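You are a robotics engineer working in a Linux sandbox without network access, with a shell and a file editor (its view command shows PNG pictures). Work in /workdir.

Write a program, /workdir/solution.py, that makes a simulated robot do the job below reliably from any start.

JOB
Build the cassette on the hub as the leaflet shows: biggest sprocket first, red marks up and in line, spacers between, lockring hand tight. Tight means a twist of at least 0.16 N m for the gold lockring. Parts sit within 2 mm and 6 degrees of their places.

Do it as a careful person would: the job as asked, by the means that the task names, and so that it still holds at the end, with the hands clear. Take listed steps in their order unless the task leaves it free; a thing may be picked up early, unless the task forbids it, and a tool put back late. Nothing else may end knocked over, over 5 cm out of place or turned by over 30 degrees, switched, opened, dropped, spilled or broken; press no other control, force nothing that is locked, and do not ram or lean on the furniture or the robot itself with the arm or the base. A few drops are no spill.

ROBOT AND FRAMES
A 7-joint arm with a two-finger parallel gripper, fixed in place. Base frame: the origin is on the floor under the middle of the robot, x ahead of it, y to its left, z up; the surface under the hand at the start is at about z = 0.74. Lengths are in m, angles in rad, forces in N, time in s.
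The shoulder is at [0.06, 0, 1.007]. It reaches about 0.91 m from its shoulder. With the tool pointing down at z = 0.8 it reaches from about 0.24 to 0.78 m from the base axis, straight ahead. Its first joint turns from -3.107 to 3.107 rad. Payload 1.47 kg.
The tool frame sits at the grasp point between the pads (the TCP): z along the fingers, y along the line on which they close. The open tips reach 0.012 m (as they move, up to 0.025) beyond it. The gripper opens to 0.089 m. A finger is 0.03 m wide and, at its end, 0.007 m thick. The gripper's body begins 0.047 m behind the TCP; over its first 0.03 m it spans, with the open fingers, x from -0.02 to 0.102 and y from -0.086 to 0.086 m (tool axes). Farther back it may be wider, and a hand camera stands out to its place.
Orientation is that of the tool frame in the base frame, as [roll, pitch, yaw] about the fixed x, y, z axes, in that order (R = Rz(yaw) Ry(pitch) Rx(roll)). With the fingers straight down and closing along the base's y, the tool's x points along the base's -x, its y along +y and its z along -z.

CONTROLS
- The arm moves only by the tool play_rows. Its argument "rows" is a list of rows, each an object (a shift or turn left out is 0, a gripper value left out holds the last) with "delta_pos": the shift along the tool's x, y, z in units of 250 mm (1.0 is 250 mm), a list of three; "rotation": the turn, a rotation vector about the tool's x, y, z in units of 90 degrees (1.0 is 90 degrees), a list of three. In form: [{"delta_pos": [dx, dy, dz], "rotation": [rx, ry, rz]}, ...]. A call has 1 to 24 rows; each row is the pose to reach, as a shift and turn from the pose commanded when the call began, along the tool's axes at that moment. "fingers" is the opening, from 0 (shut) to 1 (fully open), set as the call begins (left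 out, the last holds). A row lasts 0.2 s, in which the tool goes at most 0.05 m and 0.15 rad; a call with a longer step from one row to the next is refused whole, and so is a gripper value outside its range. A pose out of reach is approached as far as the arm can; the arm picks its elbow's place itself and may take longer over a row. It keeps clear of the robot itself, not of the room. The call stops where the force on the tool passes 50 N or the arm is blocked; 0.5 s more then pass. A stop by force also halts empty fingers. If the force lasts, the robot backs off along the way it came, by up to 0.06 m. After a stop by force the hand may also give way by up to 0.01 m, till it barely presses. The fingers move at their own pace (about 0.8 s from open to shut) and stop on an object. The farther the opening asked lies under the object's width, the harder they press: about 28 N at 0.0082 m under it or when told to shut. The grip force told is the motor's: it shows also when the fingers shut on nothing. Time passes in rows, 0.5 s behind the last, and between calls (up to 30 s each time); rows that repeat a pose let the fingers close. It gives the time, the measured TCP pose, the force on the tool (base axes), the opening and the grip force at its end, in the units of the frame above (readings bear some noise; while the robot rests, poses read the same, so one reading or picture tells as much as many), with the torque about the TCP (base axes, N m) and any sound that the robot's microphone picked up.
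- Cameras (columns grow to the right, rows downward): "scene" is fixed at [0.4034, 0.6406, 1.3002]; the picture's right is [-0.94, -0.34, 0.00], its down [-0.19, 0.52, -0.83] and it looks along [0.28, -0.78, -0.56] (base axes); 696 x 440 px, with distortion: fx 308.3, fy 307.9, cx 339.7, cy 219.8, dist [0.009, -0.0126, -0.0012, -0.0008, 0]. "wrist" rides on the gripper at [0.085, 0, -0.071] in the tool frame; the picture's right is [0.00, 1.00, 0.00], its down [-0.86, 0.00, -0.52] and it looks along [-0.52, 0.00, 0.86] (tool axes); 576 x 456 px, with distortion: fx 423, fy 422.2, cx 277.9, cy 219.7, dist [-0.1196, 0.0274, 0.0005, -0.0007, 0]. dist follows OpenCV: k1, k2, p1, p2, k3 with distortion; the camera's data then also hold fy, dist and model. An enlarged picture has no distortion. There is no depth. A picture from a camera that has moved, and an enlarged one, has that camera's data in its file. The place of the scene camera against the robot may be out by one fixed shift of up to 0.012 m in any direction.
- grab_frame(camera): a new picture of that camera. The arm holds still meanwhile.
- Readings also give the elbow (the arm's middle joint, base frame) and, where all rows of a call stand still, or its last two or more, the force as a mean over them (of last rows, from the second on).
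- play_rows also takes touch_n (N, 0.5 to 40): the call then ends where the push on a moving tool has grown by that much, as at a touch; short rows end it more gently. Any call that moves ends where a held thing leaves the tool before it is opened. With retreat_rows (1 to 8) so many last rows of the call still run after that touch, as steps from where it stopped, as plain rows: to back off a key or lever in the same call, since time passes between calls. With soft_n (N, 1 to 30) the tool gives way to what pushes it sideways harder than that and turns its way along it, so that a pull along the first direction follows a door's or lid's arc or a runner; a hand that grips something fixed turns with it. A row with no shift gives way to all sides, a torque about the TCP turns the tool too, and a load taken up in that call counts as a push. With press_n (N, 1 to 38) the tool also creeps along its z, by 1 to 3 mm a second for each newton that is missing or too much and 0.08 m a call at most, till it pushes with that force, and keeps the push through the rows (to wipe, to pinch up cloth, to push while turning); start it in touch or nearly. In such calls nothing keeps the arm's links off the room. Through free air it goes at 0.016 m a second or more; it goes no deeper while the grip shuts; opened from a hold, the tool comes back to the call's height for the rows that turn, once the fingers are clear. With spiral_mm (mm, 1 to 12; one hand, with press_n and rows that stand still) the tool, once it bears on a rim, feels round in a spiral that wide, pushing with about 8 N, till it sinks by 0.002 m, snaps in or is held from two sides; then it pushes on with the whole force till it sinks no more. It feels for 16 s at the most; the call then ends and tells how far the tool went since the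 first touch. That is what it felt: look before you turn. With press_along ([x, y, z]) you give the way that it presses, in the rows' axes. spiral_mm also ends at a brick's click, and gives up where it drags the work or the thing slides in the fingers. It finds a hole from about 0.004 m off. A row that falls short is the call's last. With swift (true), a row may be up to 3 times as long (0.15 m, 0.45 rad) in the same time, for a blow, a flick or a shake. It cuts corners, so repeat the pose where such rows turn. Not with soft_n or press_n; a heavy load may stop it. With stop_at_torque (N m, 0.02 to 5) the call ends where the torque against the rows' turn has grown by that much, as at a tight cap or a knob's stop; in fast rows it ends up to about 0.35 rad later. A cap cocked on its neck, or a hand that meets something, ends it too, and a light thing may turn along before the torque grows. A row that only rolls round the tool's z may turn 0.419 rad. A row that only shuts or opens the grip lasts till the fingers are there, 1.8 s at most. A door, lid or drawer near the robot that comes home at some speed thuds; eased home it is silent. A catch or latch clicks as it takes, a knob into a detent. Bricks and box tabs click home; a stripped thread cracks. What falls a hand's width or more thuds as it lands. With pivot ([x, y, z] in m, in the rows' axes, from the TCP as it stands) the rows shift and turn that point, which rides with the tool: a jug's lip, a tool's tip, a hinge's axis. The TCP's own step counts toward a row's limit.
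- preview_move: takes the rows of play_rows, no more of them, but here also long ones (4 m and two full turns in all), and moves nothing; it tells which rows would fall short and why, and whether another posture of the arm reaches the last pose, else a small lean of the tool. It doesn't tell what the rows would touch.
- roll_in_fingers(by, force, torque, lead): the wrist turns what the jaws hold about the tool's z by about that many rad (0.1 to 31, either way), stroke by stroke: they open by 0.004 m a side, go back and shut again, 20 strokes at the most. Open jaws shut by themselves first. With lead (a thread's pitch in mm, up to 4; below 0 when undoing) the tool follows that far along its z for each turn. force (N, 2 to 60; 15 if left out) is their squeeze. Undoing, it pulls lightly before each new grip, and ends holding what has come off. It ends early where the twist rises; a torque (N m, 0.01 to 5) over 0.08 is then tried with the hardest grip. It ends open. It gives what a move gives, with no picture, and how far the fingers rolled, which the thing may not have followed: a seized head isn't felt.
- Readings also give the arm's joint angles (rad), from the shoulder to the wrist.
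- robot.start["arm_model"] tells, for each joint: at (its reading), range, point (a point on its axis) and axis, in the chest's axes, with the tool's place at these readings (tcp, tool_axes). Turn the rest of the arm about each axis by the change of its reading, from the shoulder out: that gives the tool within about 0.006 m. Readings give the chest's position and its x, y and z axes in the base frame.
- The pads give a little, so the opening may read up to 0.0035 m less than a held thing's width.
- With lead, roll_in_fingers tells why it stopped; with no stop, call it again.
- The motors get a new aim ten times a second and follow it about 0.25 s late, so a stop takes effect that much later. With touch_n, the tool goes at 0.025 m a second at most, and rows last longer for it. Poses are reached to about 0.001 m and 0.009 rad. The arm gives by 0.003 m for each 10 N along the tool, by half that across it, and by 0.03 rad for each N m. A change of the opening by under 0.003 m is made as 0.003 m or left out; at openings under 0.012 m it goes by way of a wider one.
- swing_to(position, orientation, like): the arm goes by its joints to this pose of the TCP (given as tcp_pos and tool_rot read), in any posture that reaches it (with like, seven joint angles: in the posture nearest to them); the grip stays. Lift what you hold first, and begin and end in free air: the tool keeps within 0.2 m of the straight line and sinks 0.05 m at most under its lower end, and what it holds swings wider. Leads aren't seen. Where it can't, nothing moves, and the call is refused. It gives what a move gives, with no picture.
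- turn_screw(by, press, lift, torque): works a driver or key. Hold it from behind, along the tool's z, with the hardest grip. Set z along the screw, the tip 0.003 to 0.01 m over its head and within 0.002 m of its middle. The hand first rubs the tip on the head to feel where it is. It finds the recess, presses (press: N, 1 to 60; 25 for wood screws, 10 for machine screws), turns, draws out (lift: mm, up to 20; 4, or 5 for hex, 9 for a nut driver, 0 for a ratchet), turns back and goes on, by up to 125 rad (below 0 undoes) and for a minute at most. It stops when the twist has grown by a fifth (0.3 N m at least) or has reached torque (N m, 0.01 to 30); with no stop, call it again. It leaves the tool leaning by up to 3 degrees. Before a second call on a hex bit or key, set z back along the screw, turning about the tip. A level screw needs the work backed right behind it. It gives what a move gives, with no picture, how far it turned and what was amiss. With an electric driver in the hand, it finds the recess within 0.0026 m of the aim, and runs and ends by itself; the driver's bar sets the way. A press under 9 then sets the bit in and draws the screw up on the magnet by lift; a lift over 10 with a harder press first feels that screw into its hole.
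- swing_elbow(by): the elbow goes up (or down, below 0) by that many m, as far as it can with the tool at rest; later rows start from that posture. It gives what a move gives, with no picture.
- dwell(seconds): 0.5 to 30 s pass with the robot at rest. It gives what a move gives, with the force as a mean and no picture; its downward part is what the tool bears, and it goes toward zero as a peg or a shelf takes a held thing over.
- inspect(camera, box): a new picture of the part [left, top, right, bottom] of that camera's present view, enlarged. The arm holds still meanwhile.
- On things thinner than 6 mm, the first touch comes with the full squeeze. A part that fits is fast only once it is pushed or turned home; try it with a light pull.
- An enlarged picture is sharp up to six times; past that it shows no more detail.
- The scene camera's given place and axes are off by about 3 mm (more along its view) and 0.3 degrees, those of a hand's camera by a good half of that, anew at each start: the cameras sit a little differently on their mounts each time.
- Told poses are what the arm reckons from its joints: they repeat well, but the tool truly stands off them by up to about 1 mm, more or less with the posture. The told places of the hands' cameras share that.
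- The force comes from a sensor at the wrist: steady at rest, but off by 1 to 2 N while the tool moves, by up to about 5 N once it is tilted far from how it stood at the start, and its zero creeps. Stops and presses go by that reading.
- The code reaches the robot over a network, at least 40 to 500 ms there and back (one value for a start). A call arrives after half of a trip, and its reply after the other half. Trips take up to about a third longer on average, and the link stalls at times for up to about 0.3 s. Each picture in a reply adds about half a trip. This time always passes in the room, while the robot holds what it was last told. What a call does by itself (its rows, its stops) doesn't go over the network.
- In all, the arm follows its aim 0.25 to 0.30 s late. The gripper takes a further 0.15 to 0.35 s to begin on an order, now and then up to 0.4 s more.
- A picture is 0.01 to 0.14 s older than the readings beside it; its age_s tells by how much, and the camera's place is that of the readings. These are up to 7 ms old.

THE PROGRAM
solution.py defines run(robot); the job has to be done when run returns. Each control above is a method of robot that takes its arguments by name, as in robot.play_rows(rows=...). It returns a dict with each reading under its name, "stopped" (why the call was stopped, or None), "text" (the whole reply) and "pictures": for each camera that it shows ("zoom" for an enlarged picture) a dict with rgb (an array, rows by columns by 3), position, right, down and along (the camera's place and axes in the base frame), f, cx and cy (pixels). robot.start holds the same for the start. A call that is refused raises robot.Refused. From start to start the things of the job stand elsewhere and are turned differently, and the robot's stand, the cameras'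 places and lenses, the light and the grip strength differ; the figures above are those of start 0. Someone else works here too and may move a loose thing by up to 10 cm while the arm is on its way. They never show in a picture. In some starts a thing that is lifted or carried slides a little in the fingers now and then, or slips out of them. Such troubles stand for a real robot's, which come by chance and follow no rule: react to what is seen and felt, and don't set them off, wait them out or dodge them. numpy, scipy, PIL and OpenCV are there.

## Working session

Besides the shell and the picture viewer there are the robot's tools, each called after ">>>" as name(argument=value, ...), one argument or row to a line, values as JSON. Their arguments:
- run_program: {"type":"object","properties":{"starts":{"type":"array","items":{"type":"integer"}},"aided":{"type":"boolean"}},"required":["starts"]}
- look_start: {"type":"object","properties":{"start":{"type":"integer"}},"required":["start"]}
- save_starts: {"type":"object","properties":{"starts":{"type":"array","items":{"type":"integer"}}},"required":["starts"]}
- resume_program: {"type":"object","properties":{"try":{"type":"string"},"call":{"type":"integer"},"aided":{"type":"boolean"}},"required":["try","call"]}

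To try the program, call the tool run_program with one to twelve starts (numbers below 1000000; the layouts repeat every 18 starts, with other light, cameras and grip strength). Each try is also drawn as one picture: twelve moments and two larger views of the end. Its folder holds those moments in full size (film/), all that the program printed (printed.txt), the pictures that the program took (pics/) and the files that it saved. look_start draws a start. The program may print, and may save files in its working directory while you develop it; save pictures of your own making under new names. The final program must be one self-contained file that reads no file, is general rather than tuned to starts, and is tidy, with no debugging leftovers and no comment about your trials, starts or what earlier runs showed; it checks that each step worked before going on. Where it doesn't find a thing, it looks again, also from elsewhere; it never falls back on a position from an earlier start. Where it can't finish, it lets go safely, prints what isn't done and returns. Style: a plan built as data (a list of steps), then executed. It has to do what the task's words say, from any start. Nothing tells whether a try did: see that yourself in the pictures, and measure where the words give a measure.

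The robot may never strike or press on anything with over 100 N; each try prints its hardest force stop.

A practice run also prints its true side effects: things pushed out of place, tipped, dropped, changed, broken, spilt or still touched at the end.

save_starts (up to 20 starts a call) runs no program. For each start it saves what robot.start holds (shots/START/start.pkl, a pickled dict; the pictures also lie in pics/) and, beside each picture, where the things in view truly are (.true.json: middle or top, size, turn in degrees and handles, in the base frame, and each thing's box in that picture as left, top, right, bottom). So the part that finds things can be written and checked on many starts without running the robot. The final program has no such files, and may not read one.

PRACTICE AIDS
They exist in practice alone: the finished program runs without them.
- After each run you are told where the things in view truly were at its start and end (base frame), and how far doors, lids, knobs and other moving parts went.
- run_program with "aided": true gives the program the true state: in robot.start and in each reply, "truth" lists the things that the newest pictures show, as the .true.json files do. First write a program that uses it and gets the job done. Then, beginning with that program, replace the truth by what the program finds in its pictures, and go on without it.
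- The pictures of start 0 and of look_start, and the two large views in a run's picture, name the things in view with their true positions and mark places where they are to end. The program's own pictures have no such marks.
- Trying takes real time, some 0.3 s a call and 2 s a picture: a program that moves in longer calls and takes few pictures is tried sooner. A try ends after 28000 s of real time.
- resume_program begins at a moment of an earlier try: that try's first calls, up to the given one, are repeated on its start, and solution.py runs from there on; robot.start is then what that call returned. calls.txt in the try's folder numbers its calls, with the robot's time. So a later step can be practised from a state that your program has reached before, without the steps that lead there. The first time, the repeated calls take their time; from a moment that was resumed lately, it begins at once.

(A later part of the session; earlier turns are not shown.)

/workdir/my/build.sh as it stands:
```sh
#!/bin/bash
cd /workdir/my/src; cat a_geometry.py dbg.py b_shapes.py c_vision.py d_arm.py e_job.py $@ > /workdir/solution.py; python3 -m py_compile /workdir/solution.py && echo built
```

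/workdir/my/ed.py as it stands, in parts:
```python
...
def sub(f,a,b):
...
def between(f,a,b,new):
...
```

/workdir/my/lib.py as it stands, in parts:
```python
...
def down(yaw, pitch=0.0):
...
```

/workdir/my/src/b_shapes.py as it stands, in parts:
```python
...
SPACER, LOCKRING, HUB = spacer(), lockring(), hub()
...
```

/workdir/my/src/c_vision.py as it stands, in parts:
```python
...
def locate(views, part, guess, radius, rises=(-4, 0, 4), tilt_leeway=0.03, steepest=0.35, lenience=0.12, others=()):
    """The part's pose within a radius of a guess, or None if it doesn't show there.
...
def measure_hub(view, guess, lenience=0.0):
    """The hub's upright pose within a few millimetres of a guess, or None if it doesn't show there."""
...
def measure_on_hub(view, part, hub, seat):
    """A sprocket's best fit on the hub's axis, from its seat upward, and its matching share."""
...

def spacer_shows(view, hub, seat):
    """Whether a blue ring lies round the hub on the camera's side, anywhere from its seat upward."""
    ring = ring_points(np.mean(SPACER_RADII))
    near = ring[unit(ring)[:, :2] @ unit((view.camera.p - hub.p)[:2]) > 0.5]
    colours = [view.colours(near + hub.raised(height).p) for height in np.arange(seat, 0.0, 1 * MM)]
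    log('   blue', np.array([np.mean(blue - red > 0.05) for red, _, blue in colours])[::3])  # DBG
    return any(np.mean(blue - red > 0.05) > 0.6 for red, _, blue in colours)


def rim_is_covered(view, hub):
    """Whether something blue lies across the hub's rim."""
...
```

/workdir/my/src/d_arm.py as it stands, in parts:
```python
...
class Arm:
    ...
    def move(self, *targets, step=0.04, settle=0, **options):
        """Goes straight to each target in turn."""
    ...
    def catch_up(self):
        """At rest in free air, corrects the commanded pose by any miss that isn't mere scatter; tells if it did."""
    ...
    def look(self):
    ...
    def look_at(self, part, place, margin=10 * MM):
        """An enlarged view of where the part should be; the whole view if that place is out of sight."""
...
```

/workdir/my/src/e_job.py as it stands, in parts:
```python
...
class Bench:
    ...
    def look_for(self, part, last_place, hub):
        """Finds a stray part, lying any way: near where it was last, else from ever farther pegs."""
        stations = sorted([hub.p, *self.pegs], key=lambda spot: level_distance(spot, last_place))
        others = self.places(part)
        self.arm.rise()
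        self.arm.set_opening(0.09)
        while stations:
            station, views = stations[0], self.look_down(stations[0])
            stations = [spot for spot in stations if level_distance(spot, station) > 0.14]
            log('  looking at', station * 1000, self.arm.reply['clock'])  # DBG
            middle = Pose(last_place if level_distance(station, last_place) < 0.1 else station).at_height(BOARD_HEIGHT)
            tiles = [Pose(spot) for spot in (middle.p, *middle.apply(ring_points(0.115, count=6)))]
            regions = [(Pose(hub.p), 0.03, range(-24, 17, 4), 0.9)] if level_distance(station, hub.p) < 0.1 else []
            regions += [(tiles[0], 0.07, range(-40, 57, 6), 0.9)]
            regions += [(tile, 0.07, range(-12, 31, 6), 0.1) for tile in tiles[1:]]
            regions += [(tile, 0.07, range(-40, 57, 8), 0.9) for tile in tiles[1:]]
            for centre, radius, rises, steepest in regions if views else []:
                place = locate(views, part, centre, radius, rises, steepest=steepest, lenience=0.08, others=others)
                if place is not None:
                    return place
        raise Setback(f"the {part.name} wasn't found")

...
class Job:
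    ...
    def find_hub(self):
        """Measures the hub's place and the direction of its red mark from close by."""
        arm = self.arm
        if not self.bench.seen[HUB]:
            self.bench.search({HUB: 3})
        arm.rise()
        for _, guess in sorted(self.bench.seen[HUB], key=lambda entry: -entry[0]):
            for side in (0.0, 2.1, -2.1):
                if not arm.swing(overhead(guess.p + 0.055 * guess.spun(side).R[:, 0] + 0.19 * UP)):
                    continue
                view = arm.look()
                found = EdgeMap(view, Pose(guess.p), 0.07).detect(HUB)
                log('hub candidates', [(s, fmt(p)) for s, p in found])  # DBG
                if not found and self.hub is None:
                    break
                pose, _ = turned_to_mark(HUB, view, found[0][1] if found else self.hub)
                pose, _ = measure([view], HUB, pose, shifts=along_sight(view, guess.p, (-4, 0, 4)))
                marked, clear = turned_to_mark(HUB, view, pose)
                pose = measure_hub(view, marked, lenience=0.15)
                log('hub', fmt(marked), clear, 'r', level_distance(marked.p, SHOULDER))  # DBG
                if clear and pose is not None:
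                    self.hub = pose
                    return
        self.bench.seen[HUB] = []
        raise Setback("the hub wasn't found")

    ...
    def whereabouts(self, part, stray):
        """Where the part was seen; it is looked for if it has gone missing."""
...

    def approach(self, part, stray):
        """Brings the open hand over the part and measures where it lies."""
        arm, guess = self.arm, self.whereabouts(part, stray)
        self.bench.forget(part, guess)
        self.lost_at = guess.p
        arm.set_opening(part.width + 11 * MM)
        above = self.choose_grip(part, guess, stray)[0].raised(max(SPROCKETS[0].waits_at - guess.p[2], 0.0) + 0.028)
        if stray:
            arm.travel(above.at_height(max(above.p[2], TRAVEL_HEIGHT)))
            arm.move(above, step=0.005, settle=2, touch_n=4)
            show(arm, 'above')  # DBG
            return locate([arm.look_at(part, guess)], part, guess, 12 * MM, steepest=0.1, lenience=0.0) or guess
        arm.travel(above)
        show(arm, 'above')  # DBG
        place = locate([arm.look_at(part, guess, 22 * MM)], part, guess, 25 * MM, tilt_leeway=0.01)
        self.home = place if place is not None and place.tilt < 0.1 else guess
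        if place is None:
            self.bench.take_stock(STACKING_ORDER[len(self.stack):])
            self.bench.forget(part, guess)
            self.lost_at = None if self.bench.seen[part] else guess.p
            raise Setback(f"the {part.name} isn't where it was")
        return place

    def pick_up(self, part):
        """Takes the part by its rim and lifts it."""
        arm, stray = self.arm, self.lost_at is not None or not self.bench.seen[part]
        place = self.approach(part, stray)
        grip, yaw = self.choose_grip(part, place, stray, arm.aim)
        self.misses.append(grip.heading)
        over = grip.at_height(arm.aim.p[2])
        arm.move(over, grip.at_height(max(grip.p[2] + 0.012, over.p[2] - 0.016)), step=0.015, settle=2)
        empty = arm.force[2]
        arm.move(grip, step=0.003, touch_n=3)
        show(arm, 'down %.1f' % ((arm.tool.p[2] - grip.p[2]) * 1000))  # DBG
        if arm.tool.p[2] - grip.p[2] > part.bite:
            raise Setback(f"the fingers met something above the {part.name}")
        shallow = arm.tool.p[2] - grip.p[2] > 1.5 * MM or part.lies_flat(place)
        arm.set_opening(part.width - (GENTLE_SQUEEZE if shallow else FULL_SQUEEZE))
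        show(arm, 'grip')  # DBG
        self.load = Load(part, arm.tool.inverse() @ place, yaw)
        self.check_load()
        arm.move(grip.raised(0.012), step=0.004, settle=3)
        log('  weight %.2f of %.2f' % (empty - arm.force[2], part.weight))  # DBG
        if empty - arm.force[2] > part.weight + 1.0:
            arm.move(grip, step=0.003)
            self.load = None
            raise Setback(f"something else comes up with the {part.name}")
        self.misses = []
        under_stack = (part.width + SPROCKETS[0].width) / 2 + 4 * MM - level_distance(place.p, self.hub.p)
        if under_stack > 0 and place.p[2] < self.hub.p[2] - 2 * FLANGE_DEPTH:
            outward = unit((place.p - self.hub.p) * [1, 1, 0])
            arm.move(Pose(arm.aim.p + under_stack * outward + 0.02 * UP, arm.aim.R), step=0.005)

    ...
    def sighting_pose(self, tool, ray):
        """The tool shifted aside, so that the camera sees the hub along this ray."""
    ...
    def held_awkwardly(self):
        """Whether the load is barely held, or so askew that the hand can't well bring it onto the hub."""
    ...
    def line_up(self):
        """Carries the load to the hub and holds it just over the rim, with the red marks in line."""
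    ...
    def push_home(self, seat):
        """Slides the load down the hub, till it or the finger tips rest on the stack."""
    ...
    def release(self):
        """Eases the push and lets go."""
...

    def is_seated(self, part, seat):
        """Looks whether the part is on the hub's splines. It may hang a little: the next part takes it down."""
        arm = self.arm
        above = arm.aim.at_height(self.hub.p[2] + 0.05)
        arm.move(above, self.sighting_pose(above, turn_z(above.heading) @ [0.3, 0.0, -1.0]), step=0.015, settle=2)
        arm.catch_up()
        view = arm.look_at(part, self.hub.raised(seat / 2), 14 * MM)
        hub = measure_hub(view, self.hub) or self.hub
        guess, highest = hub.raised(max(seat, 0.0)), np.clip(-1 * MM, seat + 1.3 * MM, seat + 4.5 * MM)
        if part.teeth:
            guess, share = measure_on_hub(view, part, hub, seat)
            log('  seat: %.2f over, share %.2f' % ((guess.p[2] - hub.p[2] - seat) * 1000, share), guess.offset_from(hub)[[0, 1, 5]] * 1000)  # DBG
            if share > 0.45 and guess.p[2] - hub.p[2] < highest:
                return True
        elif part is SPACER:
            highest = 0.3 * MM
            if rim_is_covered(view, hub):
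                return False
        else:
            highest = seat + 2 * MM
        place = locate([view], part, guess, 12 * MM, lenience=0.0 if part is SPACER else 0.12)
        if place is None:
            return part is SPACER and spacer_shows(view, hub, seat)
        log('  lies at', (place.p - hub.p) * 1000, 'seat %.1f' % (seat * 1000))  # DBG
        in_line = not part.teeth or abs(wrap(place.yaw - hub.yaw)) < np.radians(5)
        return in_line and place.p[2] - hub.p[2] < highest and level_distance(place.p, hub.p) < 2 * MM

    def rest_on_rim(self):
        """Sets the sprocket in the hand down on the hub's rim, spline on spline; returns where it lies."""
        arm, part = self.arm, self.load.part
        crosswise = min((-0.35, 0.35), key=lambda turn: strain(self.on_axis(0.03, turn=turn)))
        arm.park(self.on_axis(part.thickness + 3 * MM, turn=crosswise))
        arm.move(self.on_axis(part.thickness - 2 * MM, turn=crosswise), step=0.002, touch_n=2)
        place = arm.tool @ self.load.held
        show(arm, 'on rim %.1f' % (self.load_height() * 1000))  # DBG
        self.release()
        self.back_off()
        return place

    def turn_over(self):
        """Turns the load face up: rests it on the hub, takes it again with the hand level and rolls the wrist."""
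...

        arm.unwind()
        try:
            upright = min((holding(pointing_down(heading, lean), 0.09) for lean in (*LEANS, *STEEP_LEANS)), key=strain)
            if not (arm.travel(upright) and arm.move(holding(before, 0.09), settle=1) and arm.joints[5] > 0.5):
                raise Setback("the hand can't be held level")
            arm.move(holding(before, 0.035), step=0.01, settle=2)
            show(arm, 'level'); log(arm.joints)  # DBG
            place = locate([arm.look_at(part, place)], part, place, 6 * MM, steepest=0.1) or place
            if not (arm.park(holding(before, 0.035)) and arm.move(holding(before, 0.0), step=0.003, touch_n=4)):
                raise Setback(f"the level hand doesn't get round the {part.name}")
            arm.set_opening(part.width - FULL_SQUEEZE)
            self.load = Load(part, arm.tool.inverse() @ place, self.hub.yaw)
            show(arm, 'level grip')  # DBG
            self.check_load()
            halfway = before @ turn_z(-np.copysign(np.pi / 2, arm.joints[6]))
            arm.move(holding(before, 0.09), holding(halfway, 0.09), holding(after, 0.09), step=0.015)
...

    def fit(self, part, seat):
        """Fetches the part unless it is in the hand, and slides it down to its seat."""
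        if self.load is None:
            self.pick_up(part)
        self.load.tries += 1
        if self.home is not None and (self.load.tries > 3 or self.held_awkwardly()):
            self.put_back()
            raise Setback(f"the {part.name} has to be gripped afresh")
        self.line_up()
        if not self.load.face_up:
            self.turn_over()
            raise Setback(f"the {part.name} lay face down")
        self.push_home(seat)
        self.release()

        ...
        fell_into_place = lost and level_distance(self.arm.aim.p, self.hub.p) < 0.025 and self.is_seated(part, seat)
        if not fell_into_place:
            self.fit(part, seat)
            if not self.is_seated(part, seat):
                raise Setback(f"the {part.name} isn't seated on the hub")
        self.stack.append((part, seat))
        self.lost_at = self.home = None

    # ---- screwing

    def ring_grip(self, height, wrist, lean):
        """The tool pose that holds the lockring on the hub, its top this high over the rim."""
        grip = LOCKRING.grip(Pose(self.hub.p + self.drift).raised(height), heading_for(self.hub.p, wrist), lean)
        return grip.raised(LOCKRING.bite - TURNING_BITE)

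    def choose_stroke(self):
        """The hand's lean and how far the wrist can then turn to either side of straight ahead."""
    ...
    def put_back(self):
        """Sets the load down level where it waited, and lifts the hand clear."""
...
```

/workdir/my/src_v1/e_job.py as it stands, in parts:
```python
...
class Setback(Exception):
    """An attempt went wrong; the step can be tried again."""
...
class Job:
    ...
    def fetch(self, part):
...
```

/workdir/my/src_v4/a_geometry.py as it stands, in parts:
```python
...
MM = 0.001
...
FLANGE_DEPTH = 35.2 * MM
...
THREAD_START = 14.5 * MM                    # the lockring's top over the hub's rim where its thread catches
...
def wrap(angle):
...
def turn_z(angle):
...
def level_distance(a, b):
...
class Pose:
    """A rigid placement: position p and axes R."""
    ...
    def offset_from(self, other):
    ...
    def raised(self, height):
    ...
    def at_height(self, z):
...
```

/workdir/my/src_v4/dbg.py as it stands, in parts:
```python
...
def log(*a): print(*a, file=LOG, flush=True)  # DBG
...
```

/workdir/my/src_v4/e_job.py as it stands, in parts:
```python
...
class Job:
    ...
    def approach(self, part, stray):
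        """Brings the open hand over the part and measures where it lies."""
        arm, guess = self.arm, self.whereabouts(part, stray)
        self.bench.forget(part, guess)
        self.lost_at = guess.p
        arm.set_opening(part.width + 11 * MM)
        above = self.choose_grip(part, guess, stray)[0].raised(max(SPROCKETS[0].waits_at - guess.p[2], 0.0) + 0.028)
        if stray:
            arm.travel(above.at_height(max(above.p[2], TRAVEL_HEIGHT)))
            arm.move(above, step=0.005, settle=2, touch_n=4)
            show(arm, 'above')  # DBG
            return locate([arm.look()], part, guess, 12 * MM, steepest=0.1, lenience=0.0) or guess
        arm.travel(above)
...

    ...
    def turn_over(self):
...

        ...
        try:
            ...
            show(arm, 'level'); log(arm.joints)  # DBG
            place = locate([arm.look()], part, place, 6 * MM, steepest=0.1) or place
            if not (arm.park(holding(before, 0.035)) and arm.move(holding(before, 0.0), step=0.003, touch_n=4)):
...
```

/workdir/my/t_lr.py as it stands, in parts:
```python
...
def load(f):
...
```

```bash
cd /workdir/my; cat > /tmp/e1.py <<'E'
import sys; sys.path.insert(0,'/workdir/my')
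from ed import *
f='e_job.py'
sub(f,'''            regions = [(Pose(hub.p), 0.03, range(-24, 17, 4), 0.9)] if level_distance(station, hub.p) < 0.1 else []
            regions += [(tiles[0], 0.07, range(-40, 57, 6), 0.9)]
            regions += [(tile, 0.07, range(-12, 31, 6), 0.1) for tile in tiles[1:]]
            regions += [(tile, 0.07, range(-40, 57, 8), 0.9) for tile in tiles[1:]]
            for centre, radius, rises, steepest in regions if views else []:
                place = locate(views, part, centre, radius, rises, steepest=steepest, lenience=0.08, others=others)
''','''            near = [(Pose(hub.p), 0.03, range(-24, 17, 4), 0.9)] if level_distance(station, hub.p) < 0.1 else []
            near += [(tiles[0], 0.07, range(-40, 57, 6), 0.9)]
            around = [(tile, 0.07, range(-12, 31, 6), 0.1) for tile in tiles[1:]]
            around += [(tile, 0.07, range(-40, 57, 8), 0.9) for tile in tiles[1:]]
            searches = [*product([views, views[::-1]], near), *product([views], around)] if views else []
            for pair, (centre, radius, rises, steepest) in searches:
                place = locate(pair, part, centre, radius, rises, steepest=steepest, lenience=0.08, others=others)
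''')
sub(f,"pose = measure_hub(view, marked, lenience=0.15)","pose = measure_hub(arm.look_at(HUB, marked), marked, lenience=0.1)")
sub(f,'''    def approach(self, part, stray):
        """Brings the open hand over the part and measures where it lies."""
        arm, guess = self.arm, self.whereabouts(part, stray)
''','''    def approach(self, part, guess, stray):
        """Brings the open hand over the part and measures where it lies."""
        arm = self.arm
''')
sub(f,"return locate([arm.look_at(part, guess)], part, guess, 12 * MM,","return locate([arm.look()], part, guess, 12 * MM,")
sub(f,'''    def pick_up(self, part):
        """Takes the part by its rim and lifts it."""
        arm, stray = self.arm, self.lost_at is not None or not self.bench.seen[part]
        place = self.approach(part, stray)
''','''    def pick_up(self, part, guess, stray):
        """Takes the part by its rim and lifts it."""
        arm, place = self.arm, self.approach(part, guess, stray)
''')
sub(f,"place = locate([arm.look_at(part, place)], part, place, 6 * MM","place = locate([arm.look()], part, place, 6 * MM")
between(f,'    def is_seated(self, part, seat):','    def rest_on_rim(self):','''    def is_seated(self, part, seat):
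        """Looks whether the part is in its place. One sprocket stands out from another best in the whole view."""
        arm = self.arm
        above = arm.aim.at_height(self.hub.p[2] + 0.05)
        arm.move(above, self.sighting_pose(above, turn_z(above.heading) @ [0.3, 0.0, -1.0]), step=0.015, settle=2)
        arm.catch_up()
        view = arm.look() if part.teeth else arm.look_at(part, self.hub.raised(seat / 2), 14 * MM)
        hub = measure_hub(view, self.hub) or self.hub
        guess = hub.raised(max(seat, 0.0))
        if part.teeth:
            guess, share = measure_on_hub(view, part, hub, seat)
            log('  seat: %.2f over, share %.2f' % ((guess.p[2] - hub.p[2] - seat) * 1000, share), guess.offset_from(hub)[[0, 1, 5]] * 1000)  # DBG
            if share > 0.45 and lies_right(part, guess, hub, seat):
                return True
        if part is SPACER and rim_is_covered(view, hub):
            return False
        place = locate([view], part, guess, 12 * MM, lenience=0.0 if part is SPACER else 0.12)
        if place is None:
            return part is SPACER and spacer_shows(view, hub, seat)
        log('  lies at', (place.p - hub.p) * 1000, 'seat %.1f' % (seat * 1000))  # DBG
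        return lies_right(part, place, hub, seat)

''')
between(f,'    def fit(self, part, seat):','    # ---- screwing','''    def fetch(self, part, seat):
        """Takes the part into the hand, unless it turns out to have fallen into its place."""
        lost = self.lost_at is not None
        if lost and level_distance(self.arm.aim.p, self.hub.p) < 0.025 and self.is_seated(part, seat):
            return
        stray = lost or not self.bench.seen[part]
        guess = self.whereabouts(part, stray)
        if not lies_right(part, guess, self.hub, seat):
            self.pick_up(part, guess, stray)

    def fit(self, part, seat):
        """Slides the part in the hand down to its seat, and looks that it is seated."""
        self.load.tries += 1
        if self.home is not None and (self.load.tries > 3 or self.held_awkwardly()):
            self.put_back()
            raise Setback(f"the {part.name} has to be gripped afresh")
        self.line_up()
        if not self.load.face_up:
            self.turn_over()
            raise Setback(f"the {part.name} lay face down")
        self.push_home(seat)
        self.release()
        if not self.is_seated(part, seat):
            raise Setback(f"the {part.name} isn't seated on the hub")

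    def put_on(self, part):
        """Adds the part to the stack."""
        top = self.stack[-1][1] if self.stack else -FLANGE_DEPTH
        seat = THREAD_START if part is LOCKRING else top + part.thickness
        if self.load is None:
            self.fetch(part, seat)
        if self.load is not None:
            self.fit(part, seat)
        self.stack.append((part, seat))
        self.lost_at = self.home = None

''')
sub('c_vision.py','''def spacer_shows(view, hub, seat):''','''def lies_right(part, place, hub, seat):
    """Whether a part at this place is on the hub as it should be. It may hang a little: the next part takes it down."""
    if part.teeth:
        highest = np.clip(-1 * MM, seat + 1.3 * MM, seat + 4.5 * MM)
    else:
        highest = 0.3 * MM if part is SPACER else seat + 2 * MM
    in_line = not part.teeth or abs(wrap(place.yaw - hub.yaw)) < np.radians(5)
    return in_line and seat - 8 * MM < place.p[2] - hub.p[2] < highest and level_distance(place.p, hub.p) < 2 * MM


def spacer_shows(view, hub, seat):''')
E
cat ed.py; python3 /tmp/e1.py && ./build.sh && grep -n "def rest_on_rim\|# ---- screwing" src/e_job.py
```

```text
import os
os.chdir('/workdir/my/src')
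def sub(f,a,b):
    s=open(f).read()
    assert s.count(a)==1,(f,a,s.count(a))
    open(f,'w').write(s.replace(a,b))
def between(f,a,b,new):
    s=open(f).read()
    assert s.count(a)==1,(f,a,s.count(a))
    i=s.index(a); j=s.index(b,i)
    open(f,'w').write(s[:i]+new+s[j:])
built
419:    def rest_on_rim(self):
506:    # ---- screwing
```

>>> run_program(
  starts=[2020,2023,2028,2029,2030,2031,2032,2033],
)

```text
start 2020: the program ran to its end; ended at 1095 s after 507 calls; force stops 0; side effects: none; picture: runs/052_start2020/film.png
truly, at the start (base frame, m): twenty-one tooth sprocket middle [0.256, 0.424, 0.777], turned -67.0 degrees; blue spacer middle [0.481, 0.188, 0.771], turned -45.0 degrees; nineteen tooth sprocket middle [0.326, 0.333, 0.777], turned -65.0 degrees; blue spacer middle [0.526, 0.143, 0.771], turned -45.0 degrees; seventeen tooth sprocket middle [0.389, 0.253, 0.777], turned -29.0 degrees; blue spacer middle [0.571, 0.098, 0.771], turned -45.0 degrees; sixteen tooth sprocket middle [0.342, 0.496, 0.777], turned -79.0 degrees; blue spacer middle [0.526, 0.234, 0.771], turned -45.0 degrees; fifteen tooth sprocket middle [0.397, 0.413, 0.777], turned -44.0 degrees; blue spacer middle [0.571, 0.188, 0.771], turned -45.0 degrees; fourteen tooth sprocket middle [0.457, 0.33, 0.777], turned -35.0 degrees; blue spacer middle [0.616, 0.143, 0.771], turned -45.0 degrees; thirteen tooth sprocket middle [0.419, 0.55, 0.777], turned -72.0 degrees; blue spacer middle [0.571, 0.279, 0.771], turned -45.0 degrees; twelve tooth sprocket middle [0.474, 0.471, 0.777], turned -82.0 degrees; blue spacer middle [0.616, 0.234, 0.771], turned -45.0 degrees
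truly, at the end (base frame, m): twenty-one tooth sprocket middle [0.666, 0.327, 0.825], turned -44.0 degrees; nineteen tooth sprocket middle [0.666, 0.327, 0.829], turned -45.0 degrees; blue spacer middle [0.666, 0.326, 0.852], turned -59.0 degrees; seventeen tooth sprocket middle [0.666, 0.327, 0.833], turned -45.0 degrees; blue spacer middle [0.666, 0.326, 0.856], turned -50.0 degrees; sixteen tooth sprocket middle [0.666, 0.327, 0.837], turned -45.0 degrees; fifteen tooth sprocket middle [0.666, 0.327, 0.842], turned -44.0 degrees; fourteen tooth sprocket middle [0.666, 0.327, 0.846], turned -44.0 degrees; thirteen tooth sprocket middle [0.666, 0.327, 0.85], turned -45.0 degrees; twelve tooth sprocket middle [0.666, 0.327, 0.854], turned -45.0 degrees; eleven tooth sprocket middle [0.666, 0.327, 0.858], turned -45.0 degrees; gold lockring middle [0.666, 0.327, 0.862], turned 71.0 degrees; spacer board middle [0.571, 0.189, 0.757], turned -45.0 degrees; sprocket board middle [0.398, 0.406, 0.76], turned -51.0 degrees; white parts box lid flap middle [0.699, 0.124, 0.741], turned to 0.0 degrees (shut 90.0, open 0.0); white parts box lid middle [0.759, 0.064, 0.741], turned to -0.0 degrees (shut 90.0, open 0.0)
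truly, parts that move: white parts box lid flap turns from 90 (shut) to 0 (open) degrees: 0 at the start, 0 to 0 on the way, 0 at the end; white parts box lid turns from 90 (shut) to 0 (open) degrees: -0 at the start, -0 to -0 on the way, -0 at the end
Trying to put on the 21-tooth sprocket: the 21-tooth sprocket has turned in the fingers
Trying to put on the 21-tooth sprocket: the 21-tooth sprocket has to be gripped afresh
Trying to put on the 21-tooth sprocket: the 21-tooth sprocket has turned in the fingers
Trying to put on the 21-tooth sprocket: the 21-tooth sprocket has to be gripped afresh
Trying to put on the 21-tooth sprocket: it slipped out of the fingers
The cassette is built and its lockring is tight.

start 2023: the program ran to its end; ended at 902 s after 492 calls; force stops 0; side effects: none; picture: runs/052_start2023/film.png
truly, at the start (base frame, m): twenty-one tooth sprocket middle [0.378, 0.313, 0.777], turned -62.0 degrees; blue spacer middle [0.584, 0.062, 0.771], turned -39.0 degrees; nineteen tooth sprocket middle [0.456, 0.23, 0.777], turned -59.0 degrees; blue spacer middle [0.633, 0.021, 0.771], turned -39.0 degrees; seventeen tooth sprocket middle [0.527, 0.156, 0.777], turned -23.0 degrees; blue spacer middle [0.683, -0.019, 0.771], turned -39.0 degrees; sixteen tooth sprocket middle [0.456, 0.394, 0.777], turned -74.0 degrees; blue spacer middle [0.624, 0.112, 0.771], turned -39.0 degrees; fifteen tooth sprocket middle [0.52, 0.316, 0.777], turned -38.0 degrees; blue spacer middle [0.674, 0.071, 0.771], turned -39.0 degrees; fourteen tooth sprocket middle [0.588, 0.24, 0.777], turned -29.0 degrees; blue spacer middle [0.723, 0.03, 0.771], turned -39.0 degrees; thirteen tooth sprocket middle [0.528, 0.455, 0.777], turned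 -67.0 degrees; blue spacer middle [0.665, 0.161, 0.771], turned -39.0 degrees; twelve tooth sprocket middle [0.59, 0.381, 0.777], turned -76.0 degrees; blue spacer middle [0.714, 0.121, 0.771], turned -39.0 degrees
truly, at the end (base frame, m): twenty-one tooth sprocket middle [0.772, 0.221, 0.825], turned -46.0 degrees; blue spacer middle [0.773, 0.221, 0.852], turned 29.0 degrees; nineteen tooth sprocket middle [0.772, 0.221, 0.829], turned -45.0 degrees; seventeen tooth sprocket middle [0.772, 0.221, 0.833], turned -46.0 degrees; blue spacer middle [0.773, 0.221, 0.856], turned 20.0 degrees; sixteen tooth sprocket middle [0.772, 0.221, 0.837], turned -45.0 degrees; fifteen tooth sprocket middle [0.772, 0.221, 0.842], turned -44.0 degrees; fourteen tooth sprocket middle [0.772, 0.221, 0.846], turned -45.0 degrees; thirteen tooth sprocket middle [0.772, 0.221, 0.85], turned -45.0 degrees; twelve tooth sprocket middle [0.773, 0.221, 0.854], turned -45.0 degrees; eleven tooth sprocket middle [0.772, 0.221, 0.858], turned -45.0 degrees; gold lockring middle [0.772, 0.22, 0.862], turned -139.0 degrees; spacer board middle [0.673, 0.071, 0.757], turned -39.0 degrees; sprocket board middle [0.521, 0.309, 0.76], turned -45.0 degrees; white parts box lid flap middle [0.805, 0.018, 0.741], turned to 0.0 degrees (shut 90.0, open 0.0); leaflet middle [0.875, 0.432, 0.873], turned -34.0 degrees
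truly, parts that move: white parts box lid flap turns from 90 (shut) to 0 (open) degrees: 0 at the start, 0 to 0 on the way, 0 at the end
The cassette is built and its lockring is tight.

start 2028: the program ran to its end; ended at 927 s after 489 calls; force stops 0; side effects: none; picture: runs/052_start2028/film.png
truly, at the start (base frame, m): twenty-one tooth sprocket middle [0.272, 0.349, 0.777], turned -62.0 degrees; blue spacer middle [0.475, 0.107, 0.771], turned -46.0 degrees; nineteen tooth sprocket middle [0.35, 0.265, 0.777], turned -59.0 degrees; blue spacer middle [0.52, 0.061, 0.771], turned -46.0 degrees; seventeen tooth sprocket middle [0.421, 0.192, 0.777], turned -23.0 degrees; blue spacer middle [0.564, 0.015, 0.771], turned -46.0 degrees; sixteen tooth sprocket middle [0.35, 0.429, 0.777], turned -74.0 degrees; blue spacer middle [0.521, 0.151, 0.771], turned -46.0 degrees; fifteen tooth sprocket middle [0.414, 0.352, 0.777], turned -38.0 degrees; blue spacer middle [0.566, 0.106, 0.771], turned -46.0 degrees; fourteen tooth sprocket middle [0.481, 0.275, 0.777], turned -29.0 degrees; blue spacer middle [0.61, 0.06, 0.771], turned -46.0 degrees; thirteen tooth sprocket middle [0.422, 0.49, 0.777], turned -67.0 degrees; blue spacer middle [0.567, 0.196, 0.771], turned -46.0 degrees; twelve tooth sprocket middle [0.484, 0.417, 0.777], turned -76.0 degrees; blue spacer middle [0.611, 0.15, 0.771], turned -46.0 degrees
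truly, at the end (base frame, m): twenty-one tooth sprocket middle [0.666, 0.256, 0.825], turned -46.0 degrees; nineteen tooth sprocket middle [0.666, 0.256, 0.829], turned -44.0 degrees; blue spacer middle [0.666, 0.255, 0.852], turned -69.0 degrees; seventeen tooth sprocket middle [0.666, 0.256, 0.833], turned -45.0 degrees; blue spacer middle [0.666, 0.255, 0.856], turned -61.0 degrees; sixteen tooth sprocket middle [0.666, 0.256, 0.837], turned -45.0 degrees; fifteen tooth sprocket middle [0.666, 0.256, 0.842], turned -46.0 degrees; fourteen tooth sprocket middle [0.666, 0.256, 0.846], turned -45.0 degrees; thirteen tooth sprocket middle [0.666, 0.256, 0.85], turned -45.0 degrees; twelve tooth sprocket middle [0.666, 0.257, 0.854], turned -45.0 degrees; eleven tooth sprocket middle [0.666, 0.257, 0.858], turned -45.0 degrees; gold lockring middle [0.666, 0.255, 0.862], turned -86.0 degrees; spacer board middle [0.565, 0.106, 0.757], turned -46.0 degrees; sprocket board middle [0.415, 0.344, 0.76], turned -45.0 degrees; white parts box lid flap middle [0.699, 0.053, 0.741], turned to 0.0 degrees (shut 90.0, open 0.0); white parts box lid middle [0.759, -0.007, 0.741], turned to -0.0 degrees (shut 90.0, open 0.0)
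truly, parts that move: white parts box lid flap turns from 90 (shut) to 0 (open) degrees: 0 at the start, 0 to 0 on the way, 0 at the end; white parts box lid turns from 90 (shut) to 0 (open) degrees: -0 at the start, -0 to -0 on the way, -0 at the end
Trying to put on the 21-tooth sprocket: it slipped out of the fingers
Trying to put on the 11-tooth sprocket: it slipped out of the fingers
Trying to put on the 11-tooth sprocket: the 11-tooth sprocket has to be gripped afresh
The cassette is built and its lockring is tight.

start 2029: the program ran to its end; ended at 903 s after 445 calls; force stops 0; side effects: none; picture: runs/052_start2029/film.png
truly, at the start (base frame, m): twenty-one tooth sprocket middle [0.263, 0.416, 0.777], turned -60.0 degrees; blue spacer middle [0.488, 0.19, 0.771], turned -43.0 degrees; nineteen tooth sprocket middle [0.342, 0.334, 0.777], turned -58.0 degrees; blue spacer middle [0.534, 0.146, 0.771], turned -43.0 degrees; seventeen tooth sprocket middle [0.414, 0.262, 0.777], turned -22.0 degrees; blue spacer middle [0.581, 0.102, 0.771], turned -43.0 degrees; sixteen tooth sprocket middle [0.339, 0.498, 0.777], turned -72.0 degrees; blue spacer middle [0.532, 0.237, 0.771], turned -43.0 degrees; fifteen tooth sprocket middle [0.404, 0.422, 0.777], turned -37.0 degrees; blue spacer middle [0.578, 0.193, 0.771], turned -43.0 degrees; fourteen tooth sprocket middle [0.473, 0.347, 0.777], turned -28.0 degrees; blue spacer middle [0.625, 0.149, 0.771], turned -43.0 degrees; thirteen tooth sprocket middle [0.41, 0.561, 0.777], turned -66.0 degrees; blue spacer middle [0.576, 0.283, 0.771], turned -43.0 degrees; twelve tooth sprocket middle [0.473, 0.488, 0.777], turned -75.0 degrees; blue spacer middle [0.622, 0.239, 0.771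], turned -43.0 degrees
truly, at the end (base frame, m): twenty-one tooth sprocket middle [0.666, 0.327, 0.825], turned -45.0 degrees; blue spacer middle [0.666, 0.326, 0.852], turned -60.0 degrees; nineteen tooth sprocket middle [0.666, 0.327, 0.829], turned -45.0 degrees; seventeen tooth sprocket middle [0.666, 0.327, 0.833], turned -45.0 degrees; blue spacer middle [0.666, 0.326, 0.856], turned -60.0 degrees; sixteen tooth sprocket middle [0.666, 0.327, 0.837], turned -44.0 degrees; fifteen tooth sprocket middle [0.666, 0.327, 0.842], turned -45.0 degrees; fourteen tooth sprocket middle [0.666, 0.327, 0.846], turned -45.0 degrees; thirteen tooth sprocket middle [0.666, 0.327, 0.85], turned -45.0 degrees; twelve tooth sprocket middle [0.667, 0.327, 0.854], turned -45.0 degrees; eleven tooth sprocket middle [0.666, 0.327, 0.858], turned -45.0 degrees; gold lockring middle [0.667, 0.327, 0.862], turned 24.0 degrees; spacer board middle [0.578, 0.193, 0.757], turned -43.0 degrees; sprocket board middle [0.405, 0.415, 0.76], turned -44.0 degrees; white parts box lid flap middle [0.699, 0.124, 0.741], turned to 0.0 degrees (shut 90.0, open 0.0); white parts box lid middle [0.759, 0.064, 0.741], turned to -0.0 degrees (shut 90.0, open 0.0)
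truly, parts that move: white parts box lid flap turns from 90 (shut) to 0 (open) degrees: 0 at the start, 0 to 0 on the way, 0 at the end; white parts box lid turns from 90 (shut) to 0 (open) degrees: -0 at the start, -0 to -0 on the way, -0 at the end
The cassette is built and its lockring is tight.

start 2030: the program ran to its end; ended at 901 s after 523 calls; force stops 1, the hardest at 50 N; side effects: none; picture: runs/052_start2030/film.png
truly, at the start (base frame, m): twenty-one tooth sprocket middle [0.366, 0.376, 0.777], turned -66.0 degrees; blue spacer middle [0.578, 0.138, 0.771], turned -43.0 degrees; nineteen tooth sprocket middle [0.437, 0.287, 0.777], turned -64.0 degrees; blue spacer middle [0.625, 0.094, 0.771], turned -43.0 degrees; seventeen tooth sprocket middle [0.502, 0.209, 0.777], turned -27.0 degrees; blue spacer middle [0.672, 0.05, 0.771], turned -43.0 degrees; sixteen tooth sprocket middle [0.45, 0.451, 0.777], turned -78.0 degrees; blue spacer middle [0.621, 0.184, 0.771], turned -43.0 degrees; fifteen tooth sprocket middle [0.507, 0.368, 0.777], turned -42.0 degrees; blue spacer middle [0.668, 0.141, 0.771], turned -43.0 degrees; fourteen tooth sprocket middle [0.569, 0.287, 0.777], turned -33.0 degrees; blue spacer middle [0.715, 0.097, 0.771], turned -43.0 degrees; thirteen tooth sprocket middle [0.526, 0.506, 0.777], turned -71.0 degrees; blue spacer middle [0.665, 0.231, 0.771], turned -43.0 degrees; twelve tooth sprocket middle [0.583, 0.428, 0.777], turned -81.0 degrees; blue spacer middle [0.712, 0.188, 0.771], turned -43.0 degrees
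truly, at the end (base frame, m): twenty-one tooth sprocket middle [0.772, 0.292, 0.825], turned -44.0 degrees; blue spacer middle [0.773, 0.291, 0.852], turned -70.0 degrees; nineteen tooth sprocket middle [0.772, 0.292, 0.829], turned -45.0 degrees; seventeen tooth sprocket middle [0.772, 0.291, 0.833], turned -45.0 degrees; blue spacer middle [0.773, 0.292, 0.856], turned 17.0 degrees; sixteen tooth sprocket middle [0.772, 0.292, 0.837], turned -44.0 degrees; fifteen tooth sprocket middle [0.772, 0.292, 0.842], turned -45.0 degrees; fourteen tooth sprocket middle [0.772, 0.291, 0.846], turned -44.0 degrees; thirteen tooth sprocket middle [0.772, 0.292, 0.85], turned -45.0 degrees; twelve tooth sprocket middle [0.772, 0.292, 0.854], turned -44.0 degrees; eleven tooth sprocket middle [0.772, 0.291, 0.858], turned -45.0 degrees; gold lockring middle [0.773, 0.291, 0.862], turned -22.0 degrees; spacer board middle [0.668, 0.141, 0.757], turned -43.0 degrees; sprocket board middle [0.508, 0.361, 0.76], turned -49.0 degrees; white parts box lid flap middle [0.805, 0.089, 0.741], turned to 0.0 degrees (shut 90.0, open 0.0); white parts box left lid wing middle [0.79, -0.043, 0.741], turned to 0.0 degrees (shut 90.0, open 0.0)
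truly, parts that move: white parts box lid flap turns from 90 (shut) to 0 (open) degrees: 0 at the start, 0 to 0 on the way, 0 at the end; white parts box left lid wing turns from 90 (shut) to 0 (open) degrees: 0 at the start, 0 to 0 on the way, 0 at the end
Trying to put on spacer 8: the spacer isn't in the hand
The cassette is built and its lockring is tight.

start 2031: the program ran to its end; ended at 849 s after 470 calls; force stops 0; side effects: none; picture: runs/052_start2031/film.png
truly, at the start (base frame, m): twenty-one tooth sprocket middle [0.322, 0.392, 0.777], turned -64.0 degrees; blue spacer middle [0.527, 0.134, 0.771], turned -37.0 degrees; nineteen tooth sprocket middle [0.396, 0.306, 0.777], turned -61.0 degrees; blue spacer middle [0.578, 0.095, 0.771], turned -37.0 degrees; seventeen tooth sprocket middle [0.464, 0.23, 0.777], turned -25.0 degrees; blue spacer middle [0.629, 0.057, 0.771], turned -37.0 degrees; sixteen tooth sprocket middle [0.403, 0.47, 0.777], turned -76.0 degrees; blue spacer middle [0.565, 0.185, 0.771], turned -37.0 degrees; fifteen tooth sprocket middle [0.463, 0.39, 0.777], turned -40.0 degrees; blue spacer middle [0.616, 0.147, 0.771], turned -37.0 degrees; fourteen tooth sprocket middle [0.528, 0.31, 0.777], turned -31.0 degrees; blue spacer middle [0.668, 0.109, 0.771], turned -37.0 degrees; thirteen tooth sprocket middle [0.477, 0.528, 0.777], turned -69.0 degrees; blue spacer middle [0.603, 0.236, 0.771], turned -37.0 degrees; twelve tooth sprocket middle [0.537, 0.452, 0.777], turned -78.0 degrees; blue spacer middle [0.654, 0.198, 0.771], turned -37.0 degrees
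truly, at the end (base frame, m): twenty-one tooth sprocket middle [0.701, 0.292, 0.825], turned -46.0 degrees; blue spacer middle [0.702, 0.291, 0.852], turned -70.0 degrees; nineteen tooth sprocket middle [0.702, 0.292, 0.829], turned -45.0 degrees; seventeen tooth sprocket middle [0.702, 0.292, 0.833], turned -46.0 degrees; blue spacer middle [0.702, 0.292, 0.856], turned 19.0 degrees; sixteen tooth sprocket middle [0.702, 0.292, 0.837], turned -45.0 degrees; fifteen tooth sprocket middle [0.702, 0.292, 0.842], turned -44.0 degrees; fourteen tooth sprocket middle [0.701, 0.292, 0.846], turned -47.0 degrees; thirteen tooth sprocket middle [0.701, 0.292, 0.85], turned -45.0 degrees; twelve tooth sprocket middle [0.701, 0.292, 0.854], turned -45.0 degrees; eleven tooth sprocket middle [0.702, 0.292, 0.858], turned -45.0 degrees; gold lockring middle [0.702, 0.291, 0.862], turned -26.0 degrees; spacer board middle [0.616, 0.147, 0.757], turned -37.0 degrees; sprocket board middle [0.464, 0.382, 0.76], turned -47.0 degrees; white parts box lid flap middle [0.735, 0.089, 0.741], turned to 0.0 degrees (shut 90.0, open 0.0); leaflet middle [0.789, 0.505, 0.873], turned -56.0 degrees
truly, parts that move: white parts box lid flap turns from 90 (shut) to 0 (open) degrees: 0 at the start, 0 to 0 on the way, 0 at the end
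The cassette is built and its lockring is tight.

start 2032: the program ran to its end; ended at 952 s after 457 calls; force stops 0; side effects: none; picture: runs/052_start2032/film.png
truly, at the start (base frame, m): twenty-one tooth sprocket middle [0.272, 0.349, 0.777], turned -62.0 degrees; blue spacer middle [0.494, 0.113, 0.771], turned -43.0 degrees; nineteen tooth sprocket middle [0.35, 0.265, 0.777], turned -59.0 degrees; blue spacer middle [0.541, 0.069, 0.771], turned -43.0 degrees; seventeen tooth sprocket middle [0.421, 0.192, 0.777], turned -23.0 degrees; blue spacer middle [0.588, 0.026, 0.771], turned -43.0 degrees; sixteen tooth sprocket middle [0.35, 0.429, 0.777], turned -74.0 degrees; blue spacer middle [0.537, 0.16, 0.771], turned -43.0 degrees; fifteen tooth sprocket middle [0.414, 0.352, 0.777], turned -38.0 degrees; blue spacer middle [0.584, 0.116, 0.771], turned -43.0 degrees; fourteen tooth sprocket middle [0.481, 0.275, 0.777], turned -29.0 degrees; blue spacer middle [0.631, 0.073, 0.771], turned -43.0 degrees; thirteen tooth sprocket middle [0.422, 0.49, 0.777], turned -67.0 degrees; blue spacer middle [0.581, 0.207, 0.771], turned -43.0 degrees; twelve tooth sprocket middle [0.484, 0.417, 0.777], turned -76.0 degrees; blue spacer middle [0.628, 0.163, 0.771], turned -43.0 degrees
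truly, at the end (base frame, m): twenty-one tooth sprocket middle [0.666, 0.256, 0.825], turned -45.0 degrees; nineteen tooth sprocket middle [0.666, 0.256, 0.829], turned -45.0 degrees; blue spacer middle [0.667, 0.255, 0.852], turned -70.0 degrees; seventeen tooth sprocket middle [0.666, 0.256, 0.833], turned -46.0 degrees; blue spacer middle [0.666, 0.255, 0.856], turned -70.0 degrees; sixteen tooth sprocket middle [0.666, 0.256, 0.837], turned -44.0 degrees; fifteen tooth sprocket middle [0.666, 0.256, 0.842], turned -45.0 degrees; fourteen tooth sprocket middle [0.666, 0.256, 0.846], turned -45.0 degrees; thirteen tooth sprocket middle [0.666, 0.256, 0.85], turned -44.0 degrees; twelve tooth sprocket middle [0.666, 0.256, 0.854], turned -45.0 degrees; eleven tooth sprocket middle [0.666, 0.257, 0.858], turned -45.0 degrees; gold lockring middle [0.665, 0.256, 0.862], turned 162.0 degrees; spacer board middle [0.584, 0.117, 0.757], turned -43.0 degrees; sprocket board middle [0.415, 0.344, 0.76], turned -45.0 degrees; white parts box lid flap middle [0.699, 0.053, 0.741], turned to 0.0 degrees (shut 90.0, open 0.0); white parts box lid middle [0.759, -0.007, 0.741], turned to -0.0 degrees (shut 90.0, open 0.0)
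truly, parts that move: white parts box lid flap turns from 90 (shut) to 0 (open) degrees: 0 at the start, 0 to 0 on the way, 0 at the end; white parts box lid turns from 90 (shut) to 0 (open) degrees: -0 at the start, -0 to -0 on the way, -0 at the end
Trying to put on the lockring: the lockring isn't in the hand
Trying to put on the lockring: the lockring isn't in the hand
The cassette is built and its lockring is tight.

start 2033: the program ran to its end; ended at 987 s after 437 calls; force stops 0; side effects: none; picture: runs/052_start2033/film.png
truly, at the start (base frame, m): twenty-one tooth sprocket middle [0.272, 0.419, 0.777], turned -62.0 degrees; blue spacer middle [0.477, 0.173, 0.771], turned -45.0 degrees; nineteen tooth sprocket middle [0.35, 0.336, 0.777], turned -59.0 degrees; blue spacer middle [0.522, 0.128, 0.771], turned -45.0 degrees; seventeen tooth sprocket middle [0.421, 0.263, 0.777], turned -23.0 degrees; blue spacer middle [0.568, 0.083, 0.771], turned -45.0 degrees; sixteen tooth sprocket middle [0.35, 0.5, 0.777], turned -74.0 degrees; blue spacer middle [0.522, 0.219, 0.771], turned -45.0 degrees; fifteen tooth sprocket middle [0.414, 0.422, 0.777], turned -38.0 degrees; blue spacer middle [0.567, 0.173, 0.771], turned -45.0 degrees; fourteen tooth sprocket middle [0.481, 0.346, 0.777], turned -29.0 degrees; blue spacer middle [0.613, 0.128, 0.771], turned -45.0 degrees; thirteen tooth sprocket middle [0.422, 0.561, 0.777], turned -67.0 degrees; blue spacer middle [0.567, 0.264, 0.771], turned -45.0 degrees; twelve tooth sprocket middle [0.484, 0.487, 0.777], turned -76.0 degrees; blue spacer middle [0.612, 0.219, 0.771], turned -45.0 degrees
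truly, at the end (base frame, m): twenty-one tooth sprocket middle [0.666, 0.327, 0.825], turned -45.0 degrees; nineteen tooth sprocket middle [0.666, 0.327, 0.829], turned -45.0 degrees; blue spacer middle [0.667, 0.326, 0.852], turned -60.0 degrees; seventeen tooth sprocket middle [0.666, 0.327, 0.833], turned -45.0 degrees; blue spacer middle [0.667, 0.326, 0.856], turned -60.0 degrees; sixteen tooth sprocket middle [0.666, 0.327, 0.837], turned -46.0 degrees; fifteen tooth sprocket middle [0.666, 0.327, 0.842], turned -45.0 degrees; fourteen tooth sprocket middle [0.666, 0.327, 0.846], turned -45.0 degrees; thirteen tooth sprocket middle [0.666, 0.327, 0.85], turned -45.0 degrees; twelve tooth sprocket middle [0.666, 0.327, 0.854], turned -45.0 degrees; eleven tooth sprocket middle [0.666, 0.327, 0.858], turned -45.0 degrees; gold lockring middle [0.666, 0.326, 0.862], turned -115.0 degrees; spacer board middle [0.567, 0.174, 0.757], turned -45.0 degrees; sprocket board middle [0.415, 0.415, 0.76], turned -45.0 degrees; white parts box lid flap middle [0.699, 0.124, 0.741], turned to 0.0 degrees (shut 90.0, open 0.0); white parts box lid middle [0.759, 0.064, 0.741], turned to -0.0 degrees (shut 90.0, open 0.0)
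truly, parts that move: white parts box lid flap turns from 90 (shut) to 0 (open) degrees: 0 at the start, 0 to 0 on the way, 0 at the end; white parts box lid turns from 90 (shut) to 0 (open) degrees: -0 at the start, -0 to -0 on the way, -0 at the end
The cassette is built and its lockring is tight.
```

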